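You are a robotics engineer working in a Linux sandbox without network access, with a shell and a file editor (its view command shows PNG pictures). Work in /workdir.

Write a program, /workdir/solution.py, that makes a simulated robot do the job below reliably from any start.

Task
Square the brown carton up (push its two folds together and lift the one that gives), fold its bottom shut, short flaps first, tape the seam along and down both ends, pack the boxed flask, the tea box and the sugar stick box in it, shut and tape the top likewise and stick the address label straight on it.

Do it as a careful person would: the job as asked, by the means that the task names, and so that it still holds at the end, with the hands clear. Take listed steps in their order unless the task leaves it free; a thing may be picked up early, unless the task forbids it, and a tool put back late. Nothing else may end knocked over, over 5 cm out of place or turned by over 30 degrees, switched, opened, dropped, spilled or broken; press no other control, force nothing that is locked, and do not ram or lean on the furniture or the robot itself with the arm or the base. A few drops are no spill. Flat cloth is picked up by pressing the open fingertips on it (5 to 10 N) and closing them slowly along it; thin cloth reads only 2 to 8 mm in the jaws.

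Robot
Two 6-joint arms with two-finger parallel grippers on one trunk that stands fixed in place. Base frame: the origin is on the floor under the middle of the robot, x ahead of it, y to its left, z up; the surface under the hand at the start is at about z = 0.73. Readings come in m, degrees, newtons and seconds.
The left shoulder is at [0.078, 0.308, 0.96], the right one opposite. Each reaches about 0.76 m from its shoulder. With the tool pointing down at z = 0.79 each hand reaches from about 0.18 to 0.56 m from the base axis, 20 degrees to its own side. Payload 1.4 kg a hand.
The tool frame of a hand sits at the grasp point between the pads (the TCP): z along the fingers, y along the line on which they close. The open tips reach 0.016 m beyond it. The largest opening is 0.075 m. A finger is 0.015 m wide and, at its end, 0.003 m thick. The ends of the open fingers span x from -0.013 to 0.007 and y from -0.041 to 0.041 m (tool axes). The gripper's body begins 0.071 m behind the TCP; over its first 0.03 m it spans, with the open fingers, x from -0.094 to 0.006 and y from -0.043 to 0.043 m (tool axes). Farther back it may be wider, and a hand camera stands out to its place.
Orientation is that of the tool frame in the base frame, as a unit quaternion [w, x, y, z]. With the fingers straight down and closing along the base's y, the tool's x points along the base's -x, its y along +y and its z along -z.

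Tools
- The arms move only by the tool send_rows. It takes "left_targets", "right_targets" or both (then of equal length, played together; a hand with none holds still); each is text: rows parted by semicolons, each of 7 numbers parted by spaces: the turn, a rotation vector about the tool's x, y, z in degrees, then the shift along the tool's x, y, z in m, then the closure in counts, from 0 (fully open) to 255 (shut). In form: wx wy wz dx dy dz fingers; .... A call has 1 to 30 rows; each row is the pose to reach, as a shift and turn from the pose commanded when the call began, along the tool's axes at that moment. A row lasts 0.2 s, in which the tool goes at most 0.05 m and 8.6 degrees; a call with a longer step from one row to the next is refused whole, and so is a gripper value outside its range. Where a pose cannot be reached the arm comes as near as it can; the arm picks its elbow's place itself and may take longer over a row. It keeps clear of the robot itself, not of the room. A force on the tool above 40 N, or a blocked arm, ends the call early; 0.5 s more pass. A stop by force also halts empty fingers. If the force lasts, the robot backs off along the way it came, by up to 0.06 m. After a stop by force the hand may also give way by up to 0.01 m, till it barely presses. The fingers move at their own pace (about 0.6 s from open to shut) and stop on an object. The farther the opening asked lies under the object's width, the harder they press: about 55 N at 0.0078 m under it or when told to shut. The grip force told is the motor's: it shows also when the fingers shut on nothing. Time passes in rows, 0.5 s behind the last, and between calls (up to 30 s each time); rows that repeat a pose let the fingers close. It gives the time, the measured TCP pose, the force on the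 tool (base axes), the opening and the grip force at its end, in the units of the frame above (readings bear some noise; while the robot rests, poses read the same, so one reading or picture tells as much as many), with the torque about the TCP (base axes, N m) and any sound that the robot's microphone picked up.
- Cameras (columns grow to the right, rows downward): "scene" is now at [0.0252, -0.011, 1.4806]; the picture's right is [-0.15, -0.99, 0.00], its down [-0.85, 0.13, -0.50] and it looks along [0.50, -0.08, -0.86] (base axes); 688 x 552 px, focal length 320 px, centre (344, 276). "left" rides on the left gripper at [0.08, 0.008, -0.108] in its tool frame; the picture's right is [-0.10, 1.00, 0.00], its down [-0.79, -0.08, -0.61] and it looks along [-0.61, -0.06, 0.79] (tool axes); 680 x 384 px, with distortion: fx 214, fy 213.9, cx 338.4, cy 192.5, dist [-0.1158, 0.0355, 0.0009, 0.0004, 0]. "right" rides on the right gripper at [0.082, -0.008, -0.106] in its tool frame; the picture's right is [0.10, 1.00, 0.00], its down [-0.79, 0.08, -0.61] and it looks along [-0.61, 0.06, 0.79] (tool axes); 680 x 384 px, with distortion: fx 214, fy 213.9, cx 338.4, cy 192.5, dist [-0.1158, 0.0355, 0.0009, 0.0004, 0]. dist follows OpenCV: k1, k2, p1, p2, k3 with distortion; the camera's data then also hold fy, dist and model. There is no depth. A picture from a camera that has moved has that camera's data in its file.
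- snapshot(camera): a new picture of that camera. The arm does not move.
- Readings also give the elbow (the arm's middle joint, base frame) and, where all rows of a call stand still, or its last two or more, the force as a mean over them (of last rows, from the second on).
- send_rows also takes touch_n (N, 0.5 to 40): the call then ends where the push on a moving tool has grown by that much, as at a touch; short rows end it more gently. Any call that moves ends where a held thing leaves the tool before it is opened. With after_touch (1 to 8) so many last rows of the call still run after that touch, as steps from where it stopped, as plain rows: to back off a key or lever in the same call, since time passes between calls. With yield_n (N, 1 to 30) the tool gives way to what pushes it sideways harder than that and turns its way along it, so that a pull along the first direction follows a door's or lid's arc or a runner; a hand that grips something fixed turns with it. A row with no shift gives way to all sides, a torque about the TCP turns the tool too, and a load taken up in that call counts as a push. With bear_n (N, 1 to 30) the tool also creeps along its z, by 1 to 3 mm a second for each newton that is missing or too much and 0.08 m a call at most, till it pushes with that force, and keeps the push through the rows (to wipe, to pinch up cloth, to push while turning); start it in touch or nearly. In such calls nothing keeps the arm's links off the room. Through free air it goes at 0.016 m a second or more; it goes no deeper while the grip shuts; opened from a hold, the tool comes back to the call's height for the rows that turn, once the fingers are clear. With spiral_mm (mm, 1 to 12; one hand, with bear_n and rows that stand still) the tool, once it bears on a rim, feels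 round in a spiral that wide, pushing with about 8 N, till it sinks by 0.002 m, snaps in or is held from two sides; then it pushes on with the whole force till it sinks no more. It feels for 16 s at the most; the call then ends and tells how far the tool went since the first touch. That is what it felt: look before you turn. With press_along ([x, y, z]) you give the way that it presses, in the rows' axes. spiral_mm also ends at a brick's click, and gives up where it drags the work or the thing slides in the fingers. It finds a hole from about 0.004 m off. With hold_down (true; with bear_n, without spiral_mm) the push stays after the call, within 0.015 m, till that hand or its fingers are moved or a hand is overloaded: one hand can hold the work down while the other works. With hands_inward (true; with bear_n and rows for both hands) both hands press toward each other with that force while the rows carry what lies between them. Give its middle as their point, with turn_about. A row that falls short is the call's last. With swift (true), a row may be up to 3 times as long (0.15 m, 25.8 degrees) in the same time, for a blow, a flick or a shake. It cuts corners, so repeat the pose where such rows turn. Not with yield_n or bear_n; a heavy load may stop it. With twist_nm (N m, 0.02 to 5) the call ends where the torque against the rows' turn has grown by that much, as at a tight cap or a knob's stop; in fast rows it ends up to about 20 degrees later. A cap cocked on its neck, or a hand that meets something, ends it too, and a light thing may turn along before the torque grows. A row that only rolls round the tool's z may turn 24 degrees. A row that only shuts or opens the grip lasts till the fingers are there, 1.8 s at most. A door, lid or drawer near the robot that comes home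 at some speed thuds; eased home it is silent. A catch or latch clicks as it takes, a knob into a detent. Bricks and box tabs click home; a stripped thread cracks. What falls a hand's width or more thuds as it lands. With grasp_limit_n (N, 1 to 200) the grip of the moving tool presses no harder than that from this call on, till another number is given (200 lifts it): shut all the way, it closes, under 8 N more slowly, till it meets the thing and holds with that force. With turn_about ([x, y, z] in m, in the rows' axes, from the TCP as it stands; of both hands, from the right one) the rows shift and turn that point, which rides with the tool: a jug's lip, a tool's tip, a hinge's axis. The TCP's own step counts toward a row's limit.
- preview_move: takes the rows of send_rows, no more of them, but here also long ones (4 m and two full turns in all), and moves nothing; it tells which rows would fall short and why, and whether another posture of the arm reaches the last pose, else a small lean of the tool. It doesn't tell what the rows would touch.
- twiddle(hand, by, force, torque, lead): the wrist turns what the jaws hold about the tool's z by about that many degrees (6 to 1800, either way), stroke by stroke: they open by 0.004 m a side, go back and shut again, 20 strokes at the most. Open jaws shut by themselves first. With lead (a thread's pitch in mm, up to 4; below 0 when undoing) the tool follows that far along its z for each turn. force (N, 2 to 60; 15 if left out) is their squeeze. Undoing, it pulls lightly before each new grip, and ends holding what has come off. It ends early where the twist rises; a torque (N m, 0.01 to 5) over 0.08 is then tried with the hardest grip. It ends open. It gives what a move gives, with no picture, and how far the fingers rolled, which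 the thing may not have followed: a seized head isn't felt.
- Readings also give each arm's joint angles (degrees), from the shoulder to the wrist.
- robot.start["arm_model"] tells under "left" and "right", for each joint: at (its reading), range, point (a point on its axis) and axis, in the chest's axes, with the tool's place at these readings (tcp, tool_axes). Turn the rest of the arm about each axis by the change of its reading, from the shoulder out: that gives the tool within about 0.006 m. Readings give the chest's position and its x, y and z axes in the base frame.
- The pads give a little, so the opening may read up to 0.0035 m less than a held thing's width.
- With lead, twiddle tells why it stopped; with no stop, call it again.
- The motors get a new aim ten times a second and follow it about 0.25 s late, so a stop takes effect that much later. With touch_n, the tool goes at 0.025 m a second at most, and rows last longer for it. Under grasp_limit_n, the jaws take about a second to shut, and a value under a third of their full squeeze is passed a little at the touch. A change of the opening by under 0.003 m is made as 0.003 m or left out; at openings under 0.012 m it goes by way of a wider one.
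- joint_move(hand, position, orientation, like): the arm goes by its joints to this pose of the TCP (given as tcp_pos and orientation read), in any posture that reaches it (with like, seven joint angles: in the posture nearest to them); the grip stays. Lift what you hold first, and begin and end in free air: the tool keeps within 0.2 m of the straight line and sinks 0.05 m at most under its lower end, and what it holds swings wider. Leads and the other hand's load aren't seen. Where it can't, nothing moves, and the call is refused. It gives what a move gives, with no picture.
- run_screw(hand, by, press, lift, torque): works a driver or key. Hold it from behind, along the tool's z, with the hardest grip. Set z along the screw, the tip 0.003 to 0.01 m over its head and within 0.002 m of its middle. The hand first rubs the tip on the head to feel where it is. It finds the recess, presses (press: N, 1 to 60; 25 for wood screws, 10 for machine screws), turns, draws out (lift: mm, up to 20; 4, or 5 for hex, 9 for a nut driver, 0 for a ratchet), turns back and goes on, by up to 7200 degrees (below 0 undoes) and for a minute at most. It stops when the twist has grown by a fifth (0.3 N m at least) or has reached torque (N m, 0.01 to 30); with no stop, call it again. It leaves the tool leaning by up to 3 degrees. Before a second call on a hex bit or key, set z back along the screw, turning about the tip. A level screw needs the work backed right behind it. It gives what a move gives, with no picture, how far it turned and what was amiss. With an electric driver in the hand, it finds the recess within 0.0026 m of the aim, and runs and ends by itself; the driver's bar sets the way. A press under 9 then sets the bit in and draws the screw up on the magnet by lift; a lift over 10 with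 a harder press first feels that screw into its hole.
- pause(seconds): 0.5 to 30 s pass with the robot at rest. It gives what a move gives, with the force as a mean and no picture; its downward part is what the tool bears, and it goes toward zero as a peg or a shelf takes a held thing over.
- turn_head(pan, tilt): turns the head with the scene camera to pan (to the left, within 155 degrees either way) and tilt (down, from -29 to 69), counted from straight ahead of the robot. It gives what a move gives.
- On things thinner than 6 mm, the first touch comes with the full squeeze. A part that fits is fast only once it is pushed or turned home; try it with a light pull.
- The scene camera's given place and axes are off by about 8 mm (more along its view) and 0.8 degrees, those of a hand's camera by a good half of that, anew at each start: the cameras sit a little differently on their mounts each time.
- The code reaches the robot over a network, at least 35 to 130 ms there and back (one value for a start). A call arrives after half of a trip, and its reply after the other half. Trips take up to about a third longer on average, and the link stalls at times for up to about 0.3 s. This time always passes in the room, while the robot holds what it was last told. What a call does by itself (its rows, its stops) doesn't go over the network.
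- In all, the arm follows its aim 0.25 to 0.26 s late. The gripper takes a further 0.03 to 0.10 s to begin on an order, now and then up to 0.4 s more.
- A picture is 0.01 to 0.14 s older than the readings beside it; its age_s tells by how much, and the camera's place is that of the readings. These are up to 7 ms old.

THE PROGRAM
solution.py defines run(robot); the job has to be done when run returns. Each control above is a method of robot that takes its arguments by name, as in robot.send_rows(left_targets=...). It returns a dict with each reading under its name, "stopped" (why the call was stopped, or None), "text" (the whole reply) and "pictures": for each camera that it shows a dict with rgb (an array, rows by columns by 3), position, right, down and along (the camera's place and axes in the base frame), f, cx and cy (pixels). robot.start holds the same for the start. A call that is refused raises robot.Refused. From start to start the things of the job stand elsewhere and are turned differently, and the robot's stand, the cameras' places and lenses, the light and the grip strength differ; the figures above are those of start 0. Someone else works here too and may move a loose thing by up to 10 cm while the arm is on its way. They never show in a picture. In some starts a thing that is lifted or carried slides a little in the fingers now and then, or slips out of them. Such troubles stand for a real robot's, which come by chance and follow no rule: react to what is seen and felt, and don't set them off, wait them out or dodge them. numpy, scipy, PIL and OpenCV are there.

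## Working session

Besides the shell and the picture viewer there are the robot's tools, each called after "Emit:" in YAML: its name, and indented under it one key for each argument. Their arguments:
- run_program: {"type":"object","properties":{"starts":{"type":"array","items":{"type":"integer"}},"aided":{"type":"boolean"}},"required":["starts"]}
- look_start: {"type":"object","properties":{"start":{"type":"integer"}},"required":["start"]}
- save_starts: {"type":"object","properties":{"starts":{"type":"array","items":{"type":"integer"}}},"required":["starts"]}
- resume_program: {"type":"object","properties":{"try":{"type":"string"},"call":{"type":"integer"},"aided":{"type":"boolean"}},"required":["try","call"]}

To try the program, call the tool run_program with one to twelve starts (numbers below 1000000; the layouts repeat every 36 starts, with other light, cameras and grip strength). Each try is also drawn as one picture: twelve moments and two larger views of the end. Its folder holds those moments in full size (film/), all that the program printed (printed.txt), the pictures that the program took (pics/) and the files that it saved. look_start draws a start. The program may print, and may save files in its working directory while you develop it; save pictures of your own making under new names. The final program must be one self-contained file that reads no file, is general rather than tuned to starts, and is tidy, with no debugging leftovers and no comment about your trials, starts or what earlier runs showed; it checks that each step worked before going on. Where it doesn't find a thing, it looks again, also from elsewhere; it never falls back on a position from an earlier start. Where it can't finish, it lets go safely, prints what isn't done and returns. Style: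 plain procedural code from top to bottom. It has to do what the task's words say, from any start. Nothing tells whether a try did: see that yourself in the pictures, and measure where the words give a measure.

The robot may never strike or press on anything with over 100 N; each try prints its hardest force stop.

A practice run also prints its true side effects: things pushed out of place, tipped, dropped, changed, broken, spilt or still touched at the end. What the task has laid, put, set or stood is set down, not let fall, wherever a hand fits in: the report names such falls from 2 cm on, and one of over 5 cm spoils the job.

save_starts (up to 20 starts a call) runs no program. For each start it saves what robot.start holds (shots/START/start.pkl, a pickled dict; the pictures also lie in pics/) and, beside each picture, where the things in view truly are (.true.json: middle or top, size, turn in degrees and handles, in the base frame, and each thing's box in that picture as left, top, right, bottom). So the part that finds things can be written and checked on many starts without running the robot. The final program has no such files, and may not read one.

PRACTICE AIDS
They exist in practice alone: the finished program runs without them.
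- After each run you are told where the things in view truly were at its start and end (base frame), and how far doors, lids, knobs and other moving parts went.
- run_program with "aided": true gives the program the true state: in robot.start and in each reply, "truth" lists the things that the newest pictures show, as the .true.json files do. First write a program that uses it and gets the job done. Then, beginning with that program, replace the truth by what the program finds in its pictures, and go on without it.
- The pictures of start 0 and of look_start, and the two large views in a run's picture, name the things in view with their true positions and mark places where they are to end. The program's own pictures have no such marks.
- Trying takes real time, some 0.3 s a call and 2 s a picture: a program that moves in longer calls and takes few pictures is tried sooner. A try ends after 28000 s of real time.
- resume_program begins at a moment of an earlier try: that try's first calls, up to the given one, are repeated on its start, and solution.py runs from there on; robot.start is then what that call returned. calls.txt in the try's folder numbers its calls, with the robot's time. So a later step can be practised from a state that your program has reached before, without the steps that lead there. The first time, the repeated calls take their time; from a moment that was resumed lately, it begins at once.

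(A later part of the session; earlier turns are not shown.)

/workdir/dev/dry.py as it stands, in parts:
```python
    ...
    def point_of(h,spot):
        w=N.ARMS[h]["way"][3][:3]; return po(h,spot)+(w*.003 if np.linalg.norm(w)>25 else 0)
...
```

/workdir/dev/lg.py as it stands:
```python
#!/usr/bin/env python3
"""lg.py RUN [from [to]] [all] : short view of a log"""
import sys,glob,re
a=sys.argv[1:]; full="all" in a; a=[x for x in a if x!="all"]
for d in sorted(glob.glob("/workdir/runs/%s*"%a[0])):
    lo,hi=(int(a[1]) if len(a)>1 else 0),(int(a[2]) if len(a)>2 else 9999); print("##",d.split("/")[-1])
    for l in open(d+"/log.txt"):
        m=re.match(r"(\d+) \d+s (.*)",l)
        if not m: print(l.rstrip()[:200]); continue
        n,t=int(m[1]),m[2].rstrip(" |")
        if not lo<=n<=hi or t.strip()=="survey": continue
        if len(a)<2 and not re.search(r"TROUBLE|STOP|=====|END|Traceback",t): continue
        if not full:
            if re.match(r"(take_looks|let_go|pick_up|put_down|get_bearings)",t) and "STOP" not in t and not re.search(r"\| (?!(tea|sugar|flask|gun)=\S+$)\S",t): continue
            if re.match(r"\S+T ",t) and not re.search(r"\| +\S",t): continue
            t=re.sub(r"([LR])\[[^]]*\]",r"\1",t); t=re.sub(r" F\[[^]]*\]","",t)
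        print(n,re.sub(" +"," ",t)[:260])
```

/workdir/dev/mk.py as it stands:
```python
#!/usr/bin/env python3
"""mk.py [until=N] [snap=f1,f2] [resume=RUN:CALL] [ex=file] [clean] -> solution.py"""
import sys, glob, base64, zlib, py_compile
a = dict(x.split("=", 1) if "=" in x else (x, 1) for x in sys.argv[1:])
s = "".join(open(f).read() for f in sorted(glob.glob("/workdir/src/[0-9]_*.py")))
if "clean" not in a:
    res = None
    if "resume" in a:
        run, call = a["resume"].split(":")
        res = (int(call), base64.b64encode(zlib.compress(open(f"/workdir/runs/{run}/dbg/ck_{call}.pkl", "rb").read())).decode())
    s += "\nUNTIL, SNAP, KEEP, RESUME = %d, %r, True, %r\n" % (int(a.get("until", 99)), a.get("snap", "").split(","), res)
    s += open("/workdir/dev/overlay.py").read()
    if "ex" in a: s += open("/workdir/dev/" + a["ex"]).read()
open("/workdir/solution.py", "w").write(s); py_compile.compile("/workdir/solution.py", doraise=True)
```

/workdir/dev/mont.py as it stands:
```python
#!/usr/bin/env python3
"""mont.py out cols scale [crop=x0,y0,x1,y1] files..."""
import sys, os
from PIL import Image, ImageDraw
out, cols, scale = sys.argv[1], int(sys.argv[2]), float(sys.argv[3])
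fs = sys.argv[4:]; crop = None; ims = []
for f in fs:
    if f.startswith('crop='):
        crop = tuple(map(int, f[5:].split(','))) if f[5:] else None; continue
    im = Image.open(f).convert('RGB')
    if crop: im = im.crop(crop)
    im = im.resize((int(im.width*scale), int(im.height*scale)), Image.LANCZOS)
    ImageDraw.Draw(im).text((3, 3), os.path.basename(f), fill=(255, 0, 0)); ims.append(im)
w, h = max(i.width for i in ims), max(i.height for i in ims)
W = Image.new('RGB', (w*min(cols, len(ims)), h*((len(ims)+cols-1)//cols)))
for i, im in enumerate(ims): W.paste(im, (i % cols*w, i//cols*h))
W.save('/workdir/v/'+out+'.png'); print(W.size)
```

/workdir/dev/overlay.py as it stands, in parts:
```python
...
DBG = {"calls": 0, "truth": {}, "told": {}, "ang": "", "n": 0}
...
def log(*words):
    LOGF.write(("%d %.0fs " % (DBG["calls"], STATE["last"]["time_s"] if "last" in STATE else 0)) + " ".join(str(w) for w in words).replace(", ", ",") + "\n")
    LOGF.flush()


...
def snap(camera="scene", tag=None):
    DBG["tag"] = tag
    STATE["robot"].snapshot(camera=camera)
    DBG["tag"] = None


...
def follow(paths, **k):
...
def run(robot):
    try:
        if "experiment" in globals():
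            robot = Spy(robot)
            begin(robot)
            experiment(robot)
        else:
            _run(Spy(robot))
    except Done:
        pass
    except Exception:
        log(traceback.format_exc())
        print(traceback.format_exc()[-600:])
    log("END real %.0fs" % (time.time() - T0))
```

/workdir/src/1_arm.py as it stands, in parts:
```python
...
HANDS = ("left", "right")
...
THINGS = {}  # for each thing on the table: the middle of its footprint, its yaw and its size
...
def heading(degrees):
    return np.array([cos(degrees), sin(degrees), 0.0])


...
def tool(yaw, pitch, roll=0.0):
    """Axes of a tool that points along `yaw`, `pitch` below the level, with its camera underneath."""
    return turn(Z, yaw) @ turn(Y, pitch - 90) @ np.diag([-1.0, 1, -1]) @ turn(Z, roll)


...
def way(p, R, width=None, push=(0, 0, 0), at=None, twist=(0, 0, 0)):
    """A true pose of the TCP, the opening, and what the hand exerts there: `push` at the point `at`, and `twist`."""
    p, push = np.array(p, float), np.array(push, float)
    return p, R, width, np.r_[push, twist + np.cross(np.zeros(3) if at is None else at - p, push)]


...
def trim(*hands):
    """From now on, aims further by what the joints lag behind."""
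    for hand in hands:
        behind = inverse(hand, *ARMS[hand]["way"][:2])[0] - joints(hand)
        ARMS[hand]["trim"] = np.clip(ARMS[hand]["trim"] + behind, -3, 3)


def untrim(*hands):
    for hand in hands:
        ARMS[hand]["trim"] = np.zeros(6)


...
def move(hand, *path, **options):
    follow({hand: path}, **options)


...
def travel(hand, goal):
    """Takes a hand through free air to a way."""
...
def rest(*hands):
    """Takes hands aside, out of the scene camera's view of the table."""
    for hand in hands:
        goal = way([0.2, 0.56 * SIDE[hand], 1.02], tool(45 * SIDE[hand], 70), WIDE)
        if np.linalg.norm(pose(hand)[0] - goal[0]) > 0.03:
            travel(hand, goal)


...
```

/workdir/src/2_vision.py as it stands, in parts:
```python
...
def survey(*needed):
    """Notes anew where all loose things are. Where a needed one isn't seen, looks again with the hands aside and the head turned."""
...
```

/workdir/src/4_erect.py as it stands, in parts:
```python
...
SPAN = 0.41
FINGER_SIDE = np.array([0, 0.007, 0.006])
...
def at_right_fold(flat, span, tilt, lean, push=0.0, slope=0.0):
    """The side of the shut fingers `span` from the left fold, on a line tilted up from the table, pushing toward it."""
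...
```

Emit:
run_program:
  starts: [22,0,19]
  aided: true

```text
start 22: the program ran to its end; ended at 298 s after 162 calls; force stops 0; side effects: none; picture: runs/087_start22/film.png
truly, at the start (base frame, m): brown carton middle [0.445, -0.163, 0.732], turned -85.0 degrees; boxed flask middle [0.38, 0.192, 0.757], turned -95.0 degrees; brown carton inside top [0.401, -0.167, 0.818], turned -85.0 degrees; tea box middle [0.498, 0.166, 0.751], turned -114.0 degrees; sugar stick box middle [0.627, 0.003, 0.747], turned 144.0 degrees; address label middle [0.614, 0.207, 0.805], turned -104.0 degrees; brown carton left bottom flap middle [0.353, -0.136, 0.739], turned to 0.0 degrees (shut 90.0, open 0.0); brown carton front bottom flap middle [0.352, -0.171, 0.732], turned to 0.0 degrees (shut 90.0, open 0.0); brown carton left wall middle [0.442, -0.128, 0.739], turned to 2.0 degrees (shut 90.0, open 0.0); brown carton back bottom flap middle [0.366, -0.34, 0.742], turned to 0.0 degrees (shut 90.0, open 0.0); brown carton left top flap middle [0.532, -0.12, 0.739], turned to 0.0 degrees (shut 90.0, open 0.0); brown carton back wall middle [0.459, -0.332, 0.742], turned to 178.0 degrees (shut 90.0, open 0.0); brown carton front top flap middle [0.539, -0.155, 0.732], turned to 0.0 degrees (shut 90.0, open 0.0); brown carton back top flap middle [0.553, -0.324, 0.742], turned to 0.0 degrees (shut 90.0, open 0.0)
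truly, at the end (base frame, m): brown carton middle [0.463, -0.089, 0.732], turned -88.0 degrees; boxed flask middle [0.367, 0.34, 0.757], turned 114.0 degrees; brown carton inside top [0.419, -0.09, 0.819], turned -88.0 degrees; tea box middle [0.495, 0.323, 0.751], turned -82.0 degrees; sugar stick box middle [0.586, 0.393, 0.747], turned 170.0 degrees; address label middle [0.614, 0.207, 0.805], turned -104.0 degrees; brown carton right bottom flap middle [0.382, -0.297, 0.735], turned to -0.1 degrees (shut 90.0, open 0.0); brown carton back bottom flap middle [0.376, -0.262, 0.741], turned to 0.4 degrees (shut 90.0, open 0.0); red tape gun middle [0.531, -0.549, 0.759], turned 14.0 degrees
truly, parts that move: brown carton left bottom flap turns from 90 (shut) to 0 (open) degrees: 0 at the start, 0 to 0.5 on the way, 0.4 at the end; brown carton front bottom flap turns from 90 (shut) to 0 (open) degrees: 0 at the start, -0.5 to 0 on the way, -0 at the end; brown carton left wall turns from 90 (shut) to 0 (open) degrees: 2 at the start, 2 to 2.1 on the way, 2 at the end; brown carton back bottom flap turns from 90 (shut) to 0 (open) degrees: 0 at the start, 0 to 0.9 on the way, 0.4 at the end; brown carton left top flap turns from 90 (shut) to 0 (open) degrees: 0 at the start, 0 to 0.4 on the way, 0.4 at the end; brown carton back wall turns from 90 (shut) to 0 (open) degrees: 178 at the start, 178 to 178 on the way, 178 at the end; brown carton front top flap turns from 90 (shut) to 0 (open) degrees: 0 at the start, -0.5 to 0 on the way, -0 at the end; brown carton back top flap turns from 90 (shut) to 0 (open) degrees: 0 at the start, 0 to 0.8 on the way, 0.5 at the end
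squaring the carton: the flask isn't where it was
squaring the carton: the flask isn't where it was
squaring the carton: the flask isn't where it was
squaring the carton: stopped in row 4 (right hand): the arm was blocked (hand on something outside); the commanded pose is now the measured one
Not done: squaring the carton, standing the carton bottom up, laying the gun ready, folding the bottom's short flaps, shutting and taping the bottom, laying the carton on its end, standing the carton upright, packing the flask, packing the tea, packing the sugar, folding the top's short flaps, shutting and taping the top, putting the gun back, sticking the label on

start 0: the program ran to its end; ended at 293 s after 166 calls; force stops 0; side effects: none; picture: runs/087_start0/film.png
truly, at the start (base frame, m): boxed flask middle [0.328, 0.045, 0.757], turned -90.0 degrees; brown carton inside top [0.408, -0.221, 0.818], turned -90.0 degrees; tea box middle [0.43, 0.172, 0.751], turned 1.0 degrees; sugar stick box middle [0.448, -0.028, 0.747], turned 0.0 degrees; address label middle [0.563, 0.06, 0.805], turned -90.0 degrees; brown carton left bottom flap middle [0.363, -0.186, 0.739], turned to 0.0 degrees (shut 90.0, open 0.0); brown carton front bottom flap middle [0.359, -0.221, 0.732], turned to 0.0 degrees (shut 90.0, open 0.0); brown carton left wall middle [0.453, -0.186, 0.739], turned to 2.0 degrees (shut 90.0, open 0.0); brown carton back bottom flap middle [0.361, -0.391, 0.742], turned to 0.0 degrees (shut 90.0, open 0.0); brown carton back wall middle [0.454, -0.391, 0.742], turned to 178.0 degrees (shut 90.0, open 0.0); brown carton left top flap middle [0.543, -0.185, 0.739], turned to 0.0 degrees (shut 90.0, open 0.0); brown carton front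 top flap middle [0.547, -0.22, 0.732], turned to 0.0 degrees (shut 90.0, open 0.0); brown carton back top flap middle [0.548, -0.39, 0.742], turned to 0.0 degrees (shut 90.0, open 0.0); label feeder middle [0.589, 0.06, 0.767], turned -90.0 degrees
truly, at the end (base frame, m): brown carton middle [0.288, -0.156, 0.866], turned -85.0 degrees; boxed flask middle [0.299, 0.205, 0.757], turned -77.0 degrees; brown carton inside top [0.375, -0.148, 0.911], turned -85.0 degrees; tea box middle [0.451, 0.144, 0.751], turned -24.0 degrees; sugar stick box middle [0.57, 0.209, 0.747], turned -12.0 degrees; address label middle [0.563, 0.06, 0.805], turned -90.0 degrees; brown carton right bottom flap middle [0.385, -0.287, 0.956], turned to 0.1 degrees (shut 90.0, open 0.0); brown carton right wall middle [0.385, -0.287, 0.866], turned to 77.6 degrees (shut 90.0, open 0.0); brown carton right top flap middle [0.385, -0.287, 0.777], turned to 0.0 degrees (shut 90.0, open 0.0); brown carton front bottom flap middle [0.289, -0.155, 0.96], turned to 0.6 degrees (shut 90.0, open 0.0); red tape gun middle [0.492, -0.651, 0.759], turned 10.0 degrees
truly, parts that move: brown carton left bottom flap turns from 90 (shut) to 0 (open) degrees: 0 at the start, 0 to 0.1 on the way, 0.1 at the end; brown carton front bottom flap turns from 90 (shut) to 0 (open) degrees: 0 at the start, 0 to 0.6 on the way, 0.6 at the end; brown carton left wall turns from 90 (shut) to 0 (open) degrees: 2 at the start, 2 to 135 on the way, 77.6 at the end; brown carton back bottom flap turns from 90 (shut) to 0 (open) degrees: 0 at the start, -11.5 to 9.4 on the way, 1.5 at the end; brown carton back wall turns from 90 (shut) to 0 (open) degrees: 178 at the start, 45 to 178 on the way, 102.4 at the end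; brown carton left top flap turns from 90 (shut) to 0 (open) degrees: 0 at the start, 0 to 2.8 on the way, 0.8 at the end; brown carton front top flap turns from 90 (shut) to 0 (open) degrees: 0 at the start, 0 to 1.8 on the way, 1.8 at the end; brown carton back top flap turns from 90 (shut) to 0 (open) degrees: 0 at the start, -0.5 to 0 on the way, -0.4 at the end
squaring the carton: the folds don't give

start 19: the program ran to its end; ended at 450 s after 243 calls; force stops 1, the hardest at 40 N; side effects: none; picture: runs/087_start19/film.png
truly, at the start (base frame, m): brown carton middle [0.433, -0.255, 0.732], turned -88.0 degrees; boxed flask middle [0.329, 0.039, 0.757], turned -86.0 degrees; brown carton inside top [0.389, -0.257, 0.818], turned -88.0 degrees; tea box middle [0.446, 0.152, 0.751], turned 112.0 degrees; sugar stick box middle [0.445, -0.055, 0.747], turned 18.0 degrees; address label middle [0.581, -0.009, 0.805], turned -71.0 degrees; brown carton left bottom flap middle [0.342, -0.224, 0.739], turned to 0.0 degrees (shut 90.0, open 0.0); brown carton front bottom flap middle [0.34, -0.259, 0.732], turned to 0.0 degrees (shut 90.0, open 0.0); brown carton left wall middle [0.432, -0.22, 0.739], turned to 2.0 degrees (shut 90.0, open 0.0); brown carton back bottom flap middle [0.346, -0.429, 0.742], turned to 0.0 degrees (shut 90.0, open 0.0); brown carton back wall middle [0.44, -0.425, 0.742], turned to 178.0 degrees (shut 90.0, open 0.0); brown carton left top flap middle [0.522, -0.217, 0.739], turned to 0.0 degrees (shut 90.0, open 0.0); brown carton front top flap middle [0.527, -0.252, 0.732], turned to 0.0 degrees (shut 90.0, open 0.0); brown carton back top flap middle [0.534, -0.422, 0.742], turned to 0.0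 degrees (shut 90.0, open 0.0); label feeder middle [0.605, -0.001, 0.767], turned -71.0 degrees
truly, at the end (base frame, m): brown carton middle [0.404, -0.124, 0.732], turned -87.0 degrees; boxed flask middle [0.339, 0.23, 0.757], turned -86.0 degrees; brown carton inside top [0.359, -0.127, 0.818], turned -87.0 degrees; tea box middle [0.429, 0.222, 0.751], turned -99.0 degrees; sugar stick box middle [0.561, 0.161, 0.747], turned -59.0 degrees; address label middle [0.581, -0.009, 0.805], turned -71.0 degrees; brown carton back bottom flap middle [0.319, -0.299, 0.742], turned to -0.0 degrees (shut 90.0, open 0.0); brown carton back wall middle [0.412, -0.294, 0.742], turned to 178.0 degrees (shut 90.0, open 0.0); red tape gun middle [0.524, -0.675, 0.759], turned 1.0 degrees
truly, parts that move: brown carton left bottom flap turns from 90 (shut) to 0 (open) degrees: 0 at the start, -1.4 to 0.2 on the way, -0.8 at the end; brown carton front bottom flap turns from 90 (shut) to 0 (open) degrees: 0 at the start, 0 to 0.6 on the way, 0.4 at the end; brown carton left wall turns from 90 (shut) to 0 (open) degrees: 2 at the start, 2 to 2.1 on the way, 2 at the end; brown carton back bottom flap turns from 90 (shut) to 0 (open) degrees: 0 at the start, 0 to 0.4 on the way, -0 at the end; brown carton back wall turns from 90 (shut) to 0 (open) degrees: 178 at the start, 178 to 178 on the way, 178 at the end; brown carton left top flap turns from 90 (shut) to 0 (open) degrees: 0 at the start, 0 to 0.3 on the way, 0.3 at the end; brown carton front top flap turns from 90 (shut) to 0 (open) degrees: 0 at the start, -0.1 to 0 on the way, 0 at the end; brown carton back top flap turns from 90 (shut) to 0 (open) degrees: 0 at the start, 0 to 1.1 on the way, 0.2 at the end
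squaring the carton: the folds don't give
squaring the carton: stopped in row 7 (left hand): the force on the tool passed its limit at 40 N (the readings are from after the stop); the commanded pose is now the measured one
squaring the carton: stopped in row 6 (right hand): the arm was blocked (hand on something outside); the commanded pose is now the measured one
squaring the carton: the carton isn't square
Not done: squaring the carton, standing the carton bottom up, laying the gun ready, folding the bottom's short flaps, shutting and taping the bottom, laying the carton on its end, standing the carton upright, packing the flask, packing the tea, packing the sugar, folding the top's short flaps, shutting and taping the top, putting the gun back, sticking the label on
```

```bash
cd /workdir; dev/lg.py 087 | cut -c1-150; dev/lg.py 087_start22 125 170
```

```text
## 087_start0
0 ===== 0 finding the things real 0s
29 ===== 1 squaring the carton real 37s
108 ===== 1 squaring the carton real 169s
155 ===== 2 standing the carton bottom up real 257s
166 END real 288s
## 087_start19
0 ===== 0 finding the things real 0s
29 ===== 1 squaring the carton real 38s
96 ===== 1 squaring the carton real 160s
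113 pop_open:933 |L e[0,0,0] r0 o0.0 |R e[0,0,0] r0 o0.0 | STOP stopped in row 7 (left hand): the force on the tool passed its limit at 40 N (the read
118 ===== 1 squaring the carton real 205s
177 pop_open:942 |L e[0,0,0] r0 o0.0 |R e[0,0,0] r0 o0.0 | C=[420,-167,747,-87,4] STOP stopped in row 6 (right hand): the arm was blocked (hand on som
182 ===== 1 squaring the carton real 302s
238 TROUBLE square_carton:967 the carton isn't square
243 END real 403s
## 087_start22
0 ===== 0 finding the things real 0s
29 ===== 1 squaring the carton real 40s
43 TROUBLE pick_up:834 the flask isn't where it was
48 ===== 1 squaring the carton real 83s
63 TROUBLE pick_up:834 the flask isn't where it was
68 ===== 1 squaring the carton real 124s
82 TROUBLE pick_up:834 the flask isn't where it was
87 ===== 1 squaring the carton real 158s
157 pop_open:942 |L e[0,0,0] r0 o0.3 |R e[0,0,0] r0 o0.0 | C=[463,-89,737,-88,2] STOP stopped in row 4 (right hand): the arm was blocked (hand on some
162 END real 271s
## 087_start22
125 drag:876 |R e[3,1,4] r0 o75.0
126 drag:880 |R e[0,0,1] r0 o75.0
127 drag:881 |R e[-3,-5,1] r1 o75.0 | C=[467,-90,732,-85,0]
128 drag:882 |R e[-3,-2,-10] r1 o75.0
130  survey [flat 0.91 [469,-175] 5]
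135 pop_open:930 |L e[0,1,0] r0 o0.3 |R e[0,0,5] r0 o0.0
137 pop_open:932 |L e[-2,2,5] r1 o0.0 |R e[0,-1,6] r0 o0.0
139 pop_open:933 |L e[3,6,6] r1 o0.0 |R e[1,10,6] r3 o0.0 | C=[467,-85,732,-85,0]
141 pop_open:939 |L e[4,1,5] r1 o0.0 |R e[-2,1,-7] r1 o0.0 | C=[463,-71,790,-86,29]
143 pop_open:942 |L e[4,2,5] r1 o0.0 |R e[-2,5,-5] r2 o0.0
145 pop_open:942 |L e[4,2,5] r1 o0.0 |R e[-2,6,-5] r2 o0.0
147 pop_open:942 |L e[3,1,5] r1 o0.0 |R e[-2,7,-5] r2 o0.0
149 pop_open:942 |L e[3,1,5] r1 o0.0 |R e[-2,9,-6] r2 o0.0
151 pop_open:942 |L e[3,1,5] r1 o0.0 |R e[-3,10,-6] r2 o0.0
153 pop_open:942 |L e[3,1,5] r1 o0.0 |R e[-2,11,-6] r2 o0.0
155 pop_open:942 |L e[3,1,5] r1 o0.0 |R e[-3,11,-7] r3 o0.0
157 pop_open:942 |L e[0,0,0] r0 o0.3 |R e[0,0,0] r0 o0.0 | C=[463,-89,737,-88,2] STOP stopped in row 4 (right hand): the arm was blocked (hand on something outside); the commanded pose is now the measured one
159 let_go:1627 |L e[-2,-2,-4] r1 o15.1 | C=[463,-89,732,-88,0]
162 END real 271s
```

```bash
cd /workdir; dev/lg.py 087_start0 60 166 all | grep -E "pop_open|square_c|stand|carton" | cut -c1-210 | sed -e 's/pop_open//' | awk 'NR<=4 || NR>=9'; python dev/mont.py a 3 2 crop=250,200,560,420 $(ls runs/087_start0/dbg/*pop_open* | sed -n '4,5p;12p;20,22p')
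```

```text
71 square_carton:957T |R[201,-559,1017] e[1,1,-3] r1 F[1,0,-2] o74.9
74 :928T |L[431,-75,804] e[-1,-3,4] r1 F[4,-2,-1] o0.6
76 :929T |R[414,-543,805] e[0,-1,2] r0 F[-7,6,0] o0.0
78 :930 |L[430,-72,762] e[-2,0,1] r0 F[-4,2,3] o0.6 |R[416,-546,768] e[2,-1,4] r0 F[-2,2,1] o0.0
88 :942 |L[436,-81,747] e[4,1,7] r1 F[0,6,7] o0.0 |R[416,-453,946] e[-2,5,-5] r2 F[0,-13,7] o0.0
90 :942 |L[436,-81,747] e[4,1,7] r1 F[-2,10,9] o0.0 |R[416,-452,945] e[-3,5,-6] r2 F[-2,-15,7] o0.0
92 :942 |L[436,-81,747] e[4,2,7] r1 F[-1,10,10] o0.0 |R[416,-452,945] e[-3,6,-6] r2 F[-2,-15,9] o0.0
94 :942 |L[435,-81,747] e[3,1,7] r1 F[-2,11,12] o0.0 |R[416,-450,945] e[-2,7,-6] r2 F[-2,-20,10] o0.0
96 :942 |L[435,-81,747] e[3,1,7] r1 F[-2,13,12] o0.0 |R[417,-449,945] e[-2,9,-6] r3 F[-2,-23,11] o0.0
98 :942 |L[435,-82,747] e[3,1,7] r1 F[0,13,12] o0.0 |R[417,-448,945] e[-2,9,-6] r3 F[-1,-24,12] o0.0
100 :942 |L[435,-82,747] e[3,1,7] r1 F[-2,13,13] o0.0 |R[417,-448,944] e[-2,10,-7] r3 F[-2,-26,15] o0.0
102 :948 |L[436,-81,748] e[4,1,8] r1 F[0,6,6] o0.0 |R[415,-515,748] e[-1,1,6] r0 F[3,-6,-1] o0.0 | C=[431,-217,732,-93,0]
108 ===== 1 squaring the carton real 169s
115 square_carton:957T |R[200,-558,1016] e[0,2,-4] r1 F[0,1,-1] o74.9
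118 :928T |L[439,-68,804] e[0,-1,4] r1 F[0,-1,1] o0.0
120 :929T |R[387,-533,805] e[-3,2,2] r1 F[0,0,1] o0.0
122 :930 |L[437,-67,762] e[-1,0,2] r0 F[-2,1,2] o0.0 |R[389,-538,768] e[-1,0,3] r1 F[-2,1,1] o0.0
124 :932 |L[435,-65,747] e[-4,2,7] r2 F[-4,4,8] o0.0 |R[389,-539,747] e[0,0,7] r1 F[-2,1,5] o0.0
126 :933 |L[441,-76,747] e[4,11,7] r1 F[-4,12,11] o0.0 |R[397,-508,747] e[4,5,7] r2 F[0,-8,6] o0.0 | C=[429,-211,732,-96,0]
128 :939 |L[441,-75,748] e[3,0,8] r1 F[-1,7,6] o0.0 |R[398,-447,945] e[-1,2,-6] r1 F[-4,-4,0] o0.0 | C=[426,-196,790,-98,29]
130 :942 |L[441,-75,747] e[3,1,7] r1 F[0,6,8] o0.0 |R[399,-444,947] e[-1,5,-4] r2 F[-2,-9,4] o0.0
132 :942 |L[441,-75,747] e[3,1,7] r1 F[1,7,8] o0.0 |R[399,-443,947] e[-1,6,-4] r2 F[-1,-11,6] o0.0
134 :942 |L[449,-70,747] e[11,6,7] r2 F[1,10,8] o0.0 |R[398,-438,945] e[-1,11,-6] r3 F[-2,-13,6] o0.0 | C=[426,-189,790,-98,29]
136 :942 |L[454,-67,747] e[17,8,7] r3 F[-2,12,12] o0.0 |R[397,-434,943] e[-3,16,-8] r4 F[-3,-14,8] o0.0 | C=[426,-185,789,-98,29]
138 :942 |L[454,-67,747] e[17,9,7] r3 F[-1,12,11] o0.0 |R[395,-432,942] e[-5,17,-9] r4 F[-2,-16,10] o0.0
140 :942 |L[455,-66,747] e[17,10,7] r4 F[-2,14,13] o0.0 |R[393,-431,941] e[-6,18,-10] r5 F[-4,-18,10] o0.0
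142 :942 |L[455,-65,747] e[17,11,7] r4 F[-4,16,16] o0.0 |R[391,-429,940] e[-9,20,-11] r5 F[-3,-22,11] o0.0 | C=[423,-181,788,-99,28]
144 :942 |L[455,-66,747] e[17,10,7] r4 F[0,14,13] o0.0 |R[386,-311,908] e[-14,138,-43] r32 F[-1,0,1] o0.0 | C=[405,-193,734,-101,1] lw=94
146 :945 |L[456,-65,748] e[18,11,7] r4 F[2,4,5] o0.0 |R[415,-284,903] e[-3,4,-5] r2 F[-4,-3,0] o0.0 | C=[417,-200,733,-94,1] lw=105
148 :946 |L[454,78,918] e[-1,0,-2] r1 F[4,-1,0] o0.0 |R e[-3,4,-5] r2 F[-2,-2,1] o0.0 | C=[410,-193,732,-91,0]
151 square_carton:962 |R[414,-320,904] e[1,11,-9] r2 F[1,2,0] o0.0 | C=[412,-189,732,-91,0] lw=91
152 square_carton:964 |R[409,-368,951] e[0,1,-3] r0 F[4,0,1] o0.0 | lw=77
153 square_carton:965T |L[203,558,1019] e[3,-2,-1] r1 F[1,-3,-2] o74.6
154 square_carton:965T |R[201,-562,1021] e[1,-2,1] r1 F[2,-1,-1] o74.9
155  carton square_carton:966 lying 0.80 [415,-192] -1 shear -10 [0,0,0,0]
155 ===== 2 standing the carton bottom up real 257s
157  carton prepare:1595 lying 0.80 [414,-193] -1 shear -10 [0,0,0,0]
158  carton stand_up:990 lying 0.80 [414,-193] -1 shear -10 [0,0,0,0]
159 stand_up:996T |R[245,-188,904] e[2,1,1] r1 F[-1,2,0] o60.2
160 stand_up:997 |R[295,-188,904] e[2,2,1] r0 F[-1,1,0] o60.2
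161 stand_up:998 |R[296,-194,914] e[3,-4,11] r4 F[-1,0,4] o5.8 | C=[413,-181,732,-94,0] kb=-11 lw=71
162 stand_up:1000 |R[330,-153,1045] e[-1,0,0] r0 F[-2,-3,-4] o3.2 | C=[229,-157,861,-85,63] kb=-1 lw=75
163 stand_up:1001 |R[390,-148,1015] e[-1,0,3] r1 F[3,2,3] o3.2 | C=[258,-158,863,-85,77] kb=9 lw=77
164 stand_up:1003 |R[458,-145,1036] e[1,-2,-2] r1 F[2,2,0] o74.9 | kb=1
165 stand_up:1005T |R[200,-559,1022] e[0,1,2] r1 F[-2,2,-2] o74.9
166  carton stand_up:1006 bottom up 0.75 [381,-169] 5 shear -13 [-1,2,2,5] err [6,-21] 0
(1860, 880)
```

View /workdir/v/a.png

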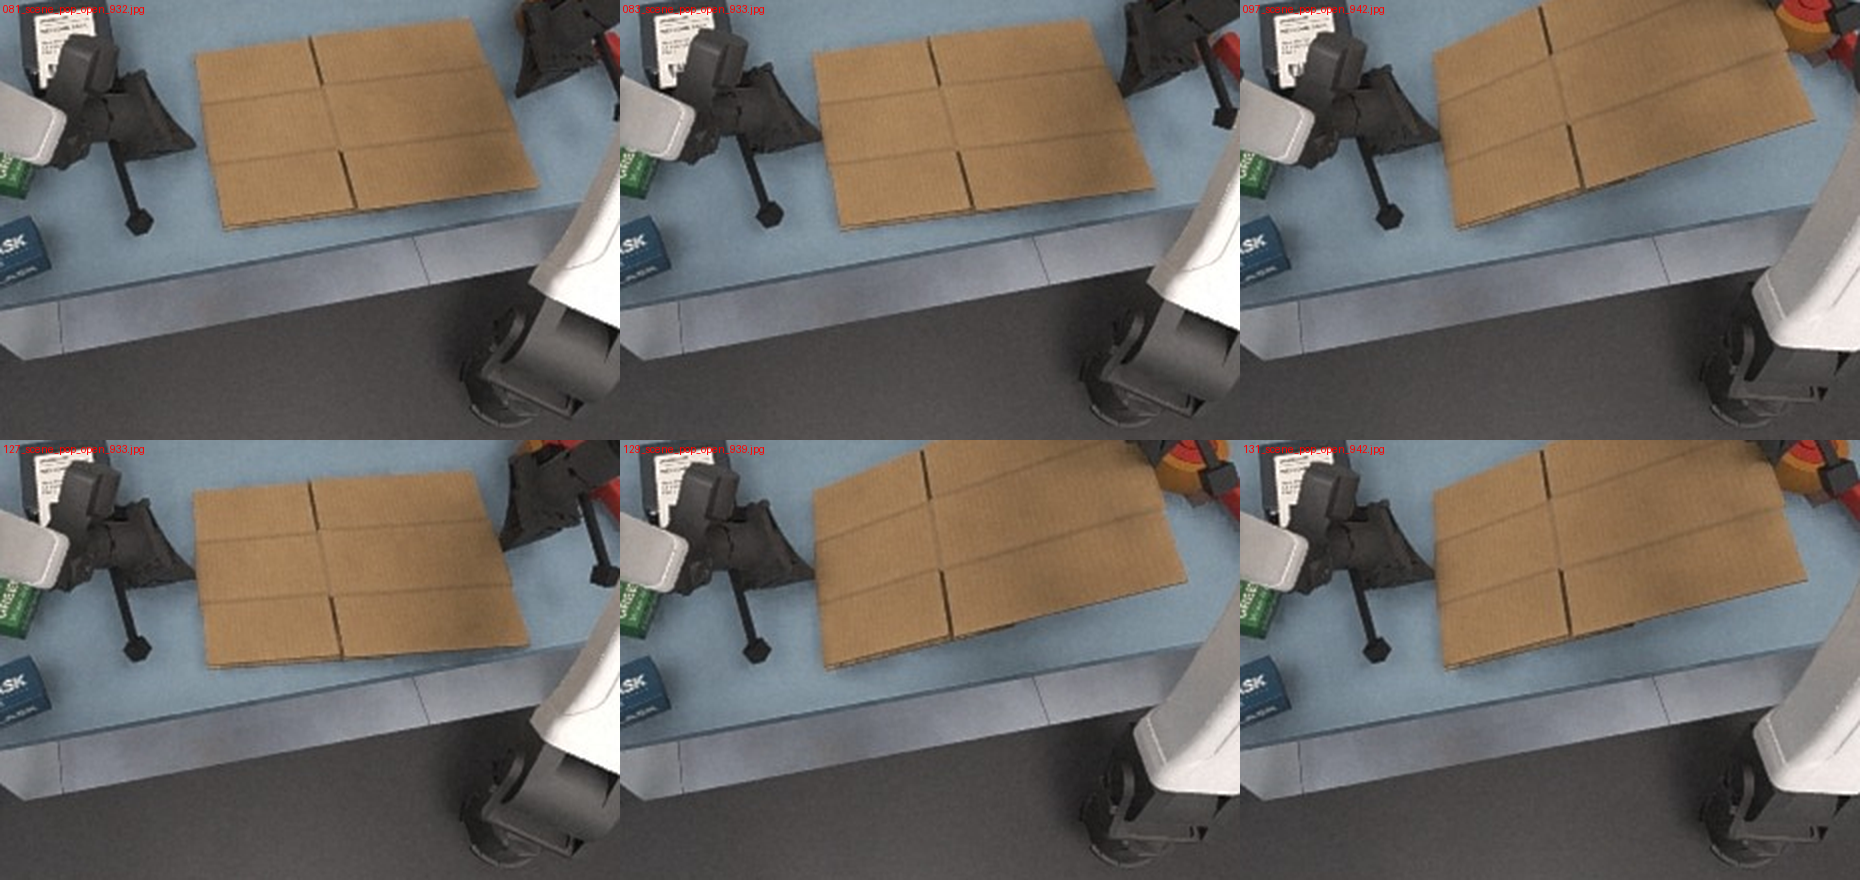

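```bash
cd /workdir
cat > dev/x1.py <<'EOF'
def at_left_fold(flat, out=0.0, rise=0.0, push=0.0, down=0.0):
    centre, yaw = flat[:2]
    R = tool(yaw - 68, 52, 90)
    tip = centre + (SPAN / 2 + out) * heading(yaw + 90) + (0.0035 + rise) * Z
    return way(tip - R @ LEFT_EDGE, R, 0, -push * heading(yaw + 90) - down * Z, tip)
LEFT_EDGE = np.array([0, 0, 0.016]) + 0.003 * np.sign(tool(0, 52, 90)[2, 1]) * Y
def experiment(robot):
    rest(*HANDS); survey("flat"); flat = THINGS["flat"]
    log(tool(0, 52, 90).round(2).tolist())
    yaw, v = flat[1], heading(flat[1] + 90)
    travel("left", at_left_fold(flat, 0.025, 0.06))
    travel("right", at_right_fold(flat, SPAN + 0.025, 8, -15))
    follow({"left": [at_left_fold(flat, 0.025, 0.02)], "right": [at_right_fold(flat, SPAN + 0.025, 3, -15)]}, speed=0.1, grasp_limit_n=200)
    trim(*HANDS)
    follow({"left": [at_left_fold(flat, 0.025, 0, 0, 3)], "right": [at_right_fold(flat, SPAN + 0.025, -0.3, -15)]}, speed=0.04)
    follow({"left": [at_left_fold(flat, 0.002, 0, 4, 4)], "right": [at_right_fold(flat, SPAN, -0.3, -15, 6, 8)]}, speed=0.04)
    untrim(*HANDS)
    fold = point_of("right", FINGER_SIDE) + SPAN * v
    out = (point_of("left", LEFT_EDGE) - fold) @ v
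    log("out", out)
    flat = (flat[0] + ((fold - flat[0]) @ v - SPAN / 2) * v, yaw)
    T, LEAN = 20, 24
    follow({"left": [at_left_fold(flat, out, 0, 4, 4)],
            "right": [at_right_fold(flat, SPAN, tilt, np.interp(tilt, (0, 10, T), (-15, -3, LEAN)), 6, -4) for tilt in range(5, T + 1, 5)]}, speed=0.1)
    snap()
    for push in range(8, 28, 2):
        follow({"left": [at_left_fold(flat, out, 0, 0.6 * push, 3)] * 8, "right": [at_right_fold(flat, SPAN, T, LEAN, push)] * 8}, speed=0.08)
        snap()
        log(push, "lw", DBG["truth"]["left wall"]["now"], DBG["truth"]["C"]["tilt"])
        if np.linalg.norm(point_of("right", FINGER_SIDE) - fold) < SPAN - 0.03:
            break
EOF
dev/mk.py resume=087_start0:108 ex=x1.py
```

```text
(no output)
```

Emit:
resume_program:
  try: "087_start0"
  call: 108
  aided: true

```text
start 0: the program ran to its end; ended at 196 s after 7 calls; force stops 1, the hardest at 40 N; side effects: none; picture: runs/088_start0/film.png
truly, at the start (base frame, m): boxed flask middle [0.328, 0.045, 0.757], turned -90.0 degrees; brown carton inside top [0.408, -0.221, 0.818], turned -90.0 degrees; tea box middle [0.43, 0.172, 0.751], turned 1.0 degrees; sugar stick box middle [0.448, -0.028, 0.747], turned 0.0 degrees; address label middle [0.563, 0.06, 0.805], turned -90.0 degrees; brown carton left bottom flap middle [0.363, -0.186, 0.739], turned to 0.0 degrees (shut 90.0, open 0.0); brown carton front bottom flap middle [0.359, -0.221, 0.732], turned to 0.0 degrees (shut 90.0, open 0.0); brown carton left wall middle [0.453, -0.186, 0.739], turned to 2.0 degrees (shut 90.0, open 0.0); brown carton back bottom flap middle [0.361, -0.391, 0.742], turned to 0.0 degrees (shut 90.0, open 0.0); brown carton back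 wall middle [0.454, -0.391, 0.742], turned to 178.0 degrees (shut 90.0, open 0.0); brown carton left top flap middle [0.543, -0.185, 0.739], turned to 0.0 degrees (shut 90.0, open 0.0); brown carton front top flap middle [0.547, -0.22, 0.732], turned to 0.0 degrees (shut 90.0, open 0.0); brown carton back top flap middle [0.548, -0.39, 0.742], turned to 0.0 degrees (shut 90.0, open 0.0); label feeder middle [0.589, 0.06, 0.767], turned -90.0 degrees
truly, at the end (base frame, m): boxed flask middle [0.299, 0.205, 0.757], turned -77.0 degrees; brown carton inside top [0.388, -0.179, 0.818], turned -93.0 degrees; tea box middle [0.451, 0.144, 0.751], turned -24.0 degrees; sugar stick box middle [0.57, 0.209, 0.747], turned -12.0 degrees; address label middle [0.563, 0.06, 0.805], turned -90.0 degrees; brown carton right wall middle [0.42, -0.386, 0.735], turned to 2.0 degrees (shut 90.0, open 0.0); brown carton left wall middle [0.434, -0.147, 0.739], turned to 2.0 degrees (shut 90.0, open 0.0); brown carton back wall middle [0.423, -0.351, 0.742], turned to 178.0 degrees (shut 90.0, open 0.0); brown carton right bottom flap middle [0.331, -0.381, 0.735], turned to 0.1 degrees (shut 90.0, open 0.0); brown carton left bottom flap middle [0.345, -0.141, 0.739], turned to 0.0 degrees (shut 90.0, open 0.0); brown carton left top flap middle [0.524, -0.152, 0.739], turned to 0.0 degrees (shut 90.0, open 0.0); brown carton back top flap middle [0.516, -0.357, 0.742], turned to 0.0 degrees (shut 90.0, open 0.0); brown carton back bottom flap middle [0.329, -0.346, 0.742], turned to 0.0 degrees (shut 90.0, open 0.0); brown carton front bottom flap middle [0.339, -0.176, 0.732], turned to 0.0 degrees (shut 90.0, open 0.0); brown carton front top flap middle [0.526, -0.187, 0.732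], turned to 0.0 degrees (shut 90.0, open 0.0); red tape gun middle [0.492, -0.651, 0.759], turned 10.0 degrees
truly, parts that move: brown carton left bottom flap turns from 90 (shut) to 0 (open) degrees: 0 at the start, 0 to 0 on the way, 0 at the end; brown carton front bottom flap turns from 90 (shut) to 0 (open) degrees: 0 at the start, 0 to 0 on the way, 0 at the end; brown carton left wall turns from 90 (shut) to 0 (open) degrees: 2 at the start, 2 to 2.1 on the way, 2 at the end; brown carton back bottom flap turns from 90 (shut) to 0 (open) degrees: 0 at the start, 0 to 0 on the way, 0 at the end; brown carton back wall turns from 90 (shut) to 0 (open) degrees: 178 at the start, 178 to 178 on the way, 178 at the end; brown carton left top flap turns from 90 (shut) to 0 (open) degrees: 0 at the start, 0 to 0 on the way, 0 at the end; brown carton front top flap turns from 90 (shut) to 0 (open) degrees: 0 at the start, 0 to 0 on the way, 0 at the end; brown carton back top flap turns from 90 (shut) to 0 (open) degrees: 0 at the start, 0 to 0 on the way, 0 at the end
_right_fold(flat, SPAN, -0.3, -15, 6, 8)]}, speed=0.04)
    ~~~~~~^^^^^^^^^^^^^^^^^^^^^^^^^^^^^^^^^^^^^^^^^^^^^^^^^^^^^^^^^^^^^^^^^^^^^^^^^^^^^^^^^^^^^^^^^^^^^^^^^^^^^^^^^^^^^^^^^^^
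  File "solution.py", line 1763, in follow
    raise trouble
  File "solution.py", line 1752, in follow
    _follow(paths, **k)
    ~~~~~~~^^^^^^^^^^^^
  File "solution.py", line 249, in follow
    raise Trouble(STATE["last"]["stopped"])
<run_path>.Trouble: stopped in row 8 (left hand): the force on the tool passed its limit at 40 N (the readings are from after the stop); the commanded pose is now the measured one
```

```bash
cd /workdir; dev/lg.py 088 0 999 | sed -e 's/experiment//'
```

```text
## 088_start0
109  survey [feeder 0.71 [599,61] -0] [flask 0.59 [299,208] 103 err [0,3] 0] [flat 0.91 [426,-268] -3] [gun 0.82 [496,-652] 11 err [4,-1] 1] [leaflet 0.77 [836,-304] -2] [sugar 0.73 [574,212] -12 err [4,3] 0] [tea 0.73 [454,146] -23 err [3,2] 1]
109 [[-0.0,0.79,0.62],[1.0,0.0,0.0],[-0.0,0.62,-0.79]]
112 :1910 |L e[1,0,1] r0 o0.0 |R e[2,-1,2] r0 o0.0
113 :1912 |L e[-6,5,2] r1 o0.0 |R e[0,0,7] r0 o0.0
114 :1913 |L e[0,0,0] r0 o0.0 |R e[0,0,0] r0 o0.0 | STOP stopped in row 8 (left hand): the force on the tool passed its limit at 40 N (the readings are from after the stop); the commanded pose is now the measured one
115 Traceback (most recent call last):
  File "solution.py",line 1889,in run
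    (robot)
    ~~~~~~~~~~^^^^^^^
  File "solution.py",line 1913,in 
    follow({"left": [at_left_fold(flat,0.002,0,4,4)],"right": [at_right_fold(flat,SPAN,-0.3,-15,6,8)]},speed=0.04)
    ~~~~~~^^^^^^^^^^^^^^^^^^^^^^^^^^^^^^^^^^^^^^^^^^^^^^^^^^^^^^^^^^^^^^^^^^^^^^^^^^^^^^^^^^^^^^^^^^^^^^^^^^^^^^^^^^^^^^^^^^^
  File "solution.py",line 1763,in follow
    raise trouble
  File "solution.py",line 1752,in follow
    _follow(paths,**k)
    ~~~~~~~^^^^^^^^^^^^
  File "solution.py",line 249,in follow
    raise Trouble(STATE["last"]["stopped"])
<run_path>.Trouble: stopped in row 8 (left hand): the force on the tool passed its limit at 40 N (the readings are from after the stop); the commanded pose is now the measured one

115 END real 147s
```

```bash
cd /workdir
python - <<'EOF'
f='dev/x1.py'; s=open(f).read()
a=s.index('    travel("left"'); b=s.index('    untrim(*HANDS)')
s=s[:a]+'''    flat = (flat[0] + 0.018 * v, yaw)
    travel("left", at_left_fold(flat, 0, 0.06))
    travel("right", at_right_fold(flat, SPAN + 0.04, 8, -15))
    follow({"left": [at_left_fold(flat, 0, 0.015)], "right": [at_right_fold(flat, SPAN + 0.04, 3, -15)]}, speed=0.1, grasp_limit_n=200)
    trim(*HANDS)
    follow({"left": [at_left_fold(flat), at_left_fold(flat, 0, 0, 0, 5)], "right": [at_right_fold(flat, SPAN + 0.04, -0.1, -15)]}, speed=0.04)
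    move("right", at_right_fold(flat, SPAN, -0.1, -15, 1), at_right_fold(flat, SPAN, -0.1, -15, 6, 8), speed=0.04)
'''+s[b:]
s=s.replace("0.6 * push, 3)","0.4 * push, 4)").replace("out, 0, 4, 4)","out, 0, 2, 5)")
s=s.replace('    log(tool(0, 52, 90).round(2).tolist())\n','')
open(f,'w').write(s)
f='dev/overlay.py'; s=open(f).read()
s=s.replace('print(traceback.format_exc()[-600:])','print(traceback.format_exc()[-100:])').replace("log(traceback.format_exc())",'''log("Traceback", [(f.name, f.lineno) for f in traceback.extract_tb(sys.exc_info()[2])], repr(sys.exc_info()[1]))''')
open(f,'w').write(s)
EOF
dev/mk.py resume=087_start0:108 ex=x1.py
```

```text
(no output)
```

Emit:
resume_program:
  try: "087_start0"
  call: 108
  aided: true

```text
start 0: the program ran to its end; ended at 202 s after 10 calls; force stops 0; side effects: wp carton is still touched; wp carton back is still touched; wp carton left is still touched; picture: runs/089_start0/film.png
truly, at the start (base frame, m): boxed flask middle [0.328, 0.045, 0.757], turned -90.0 degrees; brown carton inside top [0.408, -0.221, 0.818], turned -90.0 degrees; tea box middle [0.43, 0.172, 0.751], turned 1.0 degrees; sugar stick box middle [0.448, -0.028, 0.747], turned 0.0 degrees; address label middle [0.563, 0.06, 0.805], turned -90.0 degrees; brown carton left bottom flap middle [0.363, -0.186, 0.739], turned to 0.0 degrees (shut 90.0, open 0.0); brown carton front bottom flap middle [0.359, -0.221, 0.732], turned to 0.0 degrees (shut 90.0, open 0.0); brown carton left wall middle [0.453, -0.186, 0.739], turned to 2.0 degrees (shut 90.0, open 0.0); brown carton back bottom flap middle [0.361, -0.391, 0.742], turned to 0.0 degrees (shut 90.0, open 0.0); brown carton back wall middle [0.454, -0.391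, 0.742], turned to 178.0 degrees (shut 90.0, open 0.0); brown carton left top flap middle [0.543, -0.185, 0.739], turned to 0.0 degrees (shut 90.0, open 0.0); brown carton front top flap middle [0.547, -0.22, 0.732], turned to 0.0 degrees (shut 90.0, open 0.0); brown carton back top flap middle [0.548, -0.39, 0.742], turned to 0.0 degrees (shut 90.0, open 0.0); label feeder middle [0.589, 0.06, 0.767], turned -90.0 degrees
truly, at the end (base frame, m): boxed flask middle [0.299, 0.205, 0.757], turned -77.0 degrees; brown carton inside top [0.386, -0.13, 0.853], turned -94.0 degrees; tea box middle [0.451, 0.144, 0.751], turned -24.0 degrees; sugar stick box middle [0.57, 0.209, 0.747], turned -12.0 degrees; address label middle [0.563, 0.06, 0.805], turned -90.0 degrees; brown carton left wall middle [0.431, -0.126, 0.766], turned to 2.0 degrees (shut 90.0, open 0.0); brown carton back wall middle [0.417, -0.318, 0.837], turned to 178.0 degrees (shut 90.0, open 0.0); brown carton left bottom flap middle [0.341, -0.12, 0.766], turned to 0.0 degrees (shut 90.0, open 0.0); brown carton right bottom flap middle [0.325, -0.347, 0.842], turned to 0.1 degrees (shut 90.0, open 0.0); brown carton left top flap middle [0.521, -0.132, 0.766], turned to 0.0 degrees (shut 90.0, open 0.0); brown carton back top flap middle [0.511, -0.325, 0.837], turned to 0.0 degrees (shut 90.0, open 0.0); brown carton front bottom flap middle [0.335, -0.155, 0.771], turned to 0.0 degrees (shut 90.0, open 0.0); brown carton back bottom flap middle [0.324, -0.311, 0.837], turned to 0.0 degrees (shut 90.0, open 0.0); brown carton front top flap middle [0.522, -0.168, 0.771], turned to 0.0 degrees (shut 90.0, open 0.0); label feeder middle [0.589, 0.06, 0.767], turned -90.0 degrees; red tape gun middle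 [0.492, -0.651, 0.759], turned 10.0 degrees
truly, parts that move: brown carton left bottom flap turns from 90 (shut) to 0 (open) degrees: 0 at the start, 0 to 0 on the way, 0 at the end; brown carton front bottom flap turns from 90 (shut) to 0 (open) degrees: 0 at the start, 0 to 0 on the way, 0 at the end; brown carton left wall turns from 90 (shut) to 0 (open) degrees: 2 at the start, 2 to 2 on the way, 2 at the end; brown carton back bottom flap turns from 90 (shut) to 0 (open) degrees: 0 at the start, 0 to 0 on the way, 0 at the end; brown carton back wall turns from 90 (shut) to 0 (open) degrees: 178 at the start, 178 to 178 on the way, 178 at the end; brown carton left top flap turns from 90 (shut) to 0 (open) degrees: 0 at the start, 0 to 0 on the way, 0 at the end; brown carton front top flap turns from 90 (shut) to 0 (open) degrees: 0 at the start, 0 to 0 on the way, 0 at the end; brown carton back top flap turns from 90 (shut) to 0 (open) degrees: 0 at the start, 0 to 0 on the way, 0 at the end
"C"]["tilt"])
                                                      ~~~~~~~~~~~~^^^^^
KeyError: 'C'
```

```bash
cd /workdir; dev/lg.py 089 112 999 | sed -e 's/experiment//'
```

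```text
## 089_start0
112 :1910 |L e[1,0,1] r0 o0.0 |R e[1,-1,3] r0 o0.0
113 :1912 |L e[0,1,2] r1 o0.0 |R e[1,1,6] r0 o0.0
114 :1913 |L e[0,1,2] r1 o0.0 |R e[3,-3,6] r1 o0.0
114 out 0.003854735231518984
115 :1920 |L e[-1,-1,2] r0 o0.0 |R e[2,2,-1] r1 o0.0
117 :1924 |L e[-1,-2,3] r0 o0.0 |R e[0,2,-2] r1 o0.0
118 Traceback [('run',1889),('',1926)] KeyError('C')
118 END real 18s
```

```bash
cd /workdir; sed -i 's/, DBG\["truth"\]\["C"\]\["tilt"\])/)/' dev/x1.py; dev/mk.py resume=087_start0:108 ex=x1.py
```

```text
(no output)
```

Emit:
resume_program:
  try: "087_start0"
  call: 108
  aided: true

```text
start 0: the program ran to its end; ended at 220 s after 26 calls; force stops 0; side effects: wp carton back is still touched; wp carton left is still touched; picture: runs/090_start0/film.png
truly, at the start (base frame, m): boxed flask middle [0.328, 0.045, 0.757], turned -90.0 degrees; brown carton inside top [0.408, -0.221, 0.818], turned -90.0 degrees; tea box middle [0.43, 0.172, 0.751], turned 1.0 degrees; sugar stick box middle [0.448, -0.028, 0.747], turned 0.0 degrees; address label middle [0.563, 0.06, 0.805], turned -90.0 degrees; brown carton left bottom flap middle [0.363, -0.186, 0.739], turned to 0.0 degrees (shut 90.0, open 0.0); brown carton front bottom flap middle [0.359, -0.221, 0.732], turned to 0.0 degrees (shut 90.0, open 0.0); brown carton left wall middle [0.453, -0.186, 0.739], turned to 2.0 degrees (shut 90.0, open 0.0); brown carton back bottom flap middle [0.361, -0.391, 0.742], turned to 0.0 degrees (shut 90.0, open 0.0); brown carton back wall middle [0.454, -0.391, 0.742], turned to 178.0 degrees (shut 90.0, open 0.0); brown carton left top flap middle [0.543, -0.185, 0.739], turned to 0.0 degrees (shut 90.0, open 0.0); brown carton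 front top flap middle [0.547, -0.22, 0.732], turned to 0.0 degrees (shut 90.0, open 0.0); brown carton back top flap middle [0.548, -0.39, 0.742], turned to 0.0 degrees (shut 90.0, open 0.0); label feeder middle [0.589, 0.06, 0.767], turned -90.0 degrees
truly, at the end (base frame, m): brown carton middle [0.43, -0.16, 0.732], turned -94.0 degrees; boxed flask middle [0.299, 0.205, 0.757], turned -77.0 degrees; brown carton inside top [0.385, -0.156, 0.819], turned -94.0 degrees; tea box middle [0.451, 0.144, 0.751], turned -24.0 degrees; sugar stick box middle [0.57, 0.209, 0.747], turned -12.0 degrees; address label middle [0.563, 0.06, 0.805], turned -90.0 degrees; brown carton left wall middle [0.435, -0.093, 0.8], turned to 49.7 degrees (shut 90.0, open 0.0); brown carton right wall middle [0.416, -0.336, 0.797], turned to 49.6 degrees (shut 90.0, open 0.0); brown carton left bottom flap middle [0.345, -0.086, 0.8], turned to 0.0 degrees (shut 90.0, open 0.0); brown carton back wall middle [0.421, -0.269, 0.865], turned to 130.4 degrees (shut 90.0, open 0.0); brown carton left top flap middle [0.525, -0.1, 0.8], turned to 0.0 degrees (shut 90.0, open 0.0); brown carton right bottom flap middle [0.326, -0.328, 0.797], turned to 0.1 degrees (shut 90.0, open 0.0); brown carton back top flap middle [0.515, -0.277, 0.865], turned to 0.0 degrees (shut 90.0, open 0.0); brown carton back bottom flap middle [0.328, -0.262, 0.865], turned to 0.0 degrees (shut 90.0, open 0.0); brown carton front bottom flap middle [0.336, -0.152, 0.732], turned to 0.1 degrees (shut 90.0, open 0.0); label feeder middle [0.589, 0.06, 0.767], turned -90.0 degrees
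truly, parts that move: brown carton left bottom flap turns from 90 (shut) to 0 (open) degrees: 0 at the start, 0 to 0 on the way, 0 at the end; brown carton front bottom flap turns from 90 (shut) to 0 (open) degrees: 0 at the start, 0 to 0.1 on the way, 0.1 at the end; brown carton left wall turns from 90 (shut) to 0 (open) degrees: 2 at the start, 2 to 49.7 on the way, 49.7 at the end; brown carton back bottom flap turns from 90 (shut) to 0 (open) degrees: 0 at the start, 0 to 0 on the way, 0 at the end; brown carton back wall turns from 90 (shut) to 0 (open) degrees: 178 at the start, 130.4 to 178 on the way, 130.4 at the end; brown carton left top flap turns from 90 (shut) to 0 (open) degrees: 0 at the start, 0 to 0 on the way, 0 at the end; brown carton front top flap turns from 90 (shut) to 0 (open) degrees: 0 at the start, 0 to 0 on the way, 0 at the end; brown carton back top flap turns from 90 (shut) to 0 (open) degrees: 0 at the start, 0 to 0 on the way, 0 at the end
```

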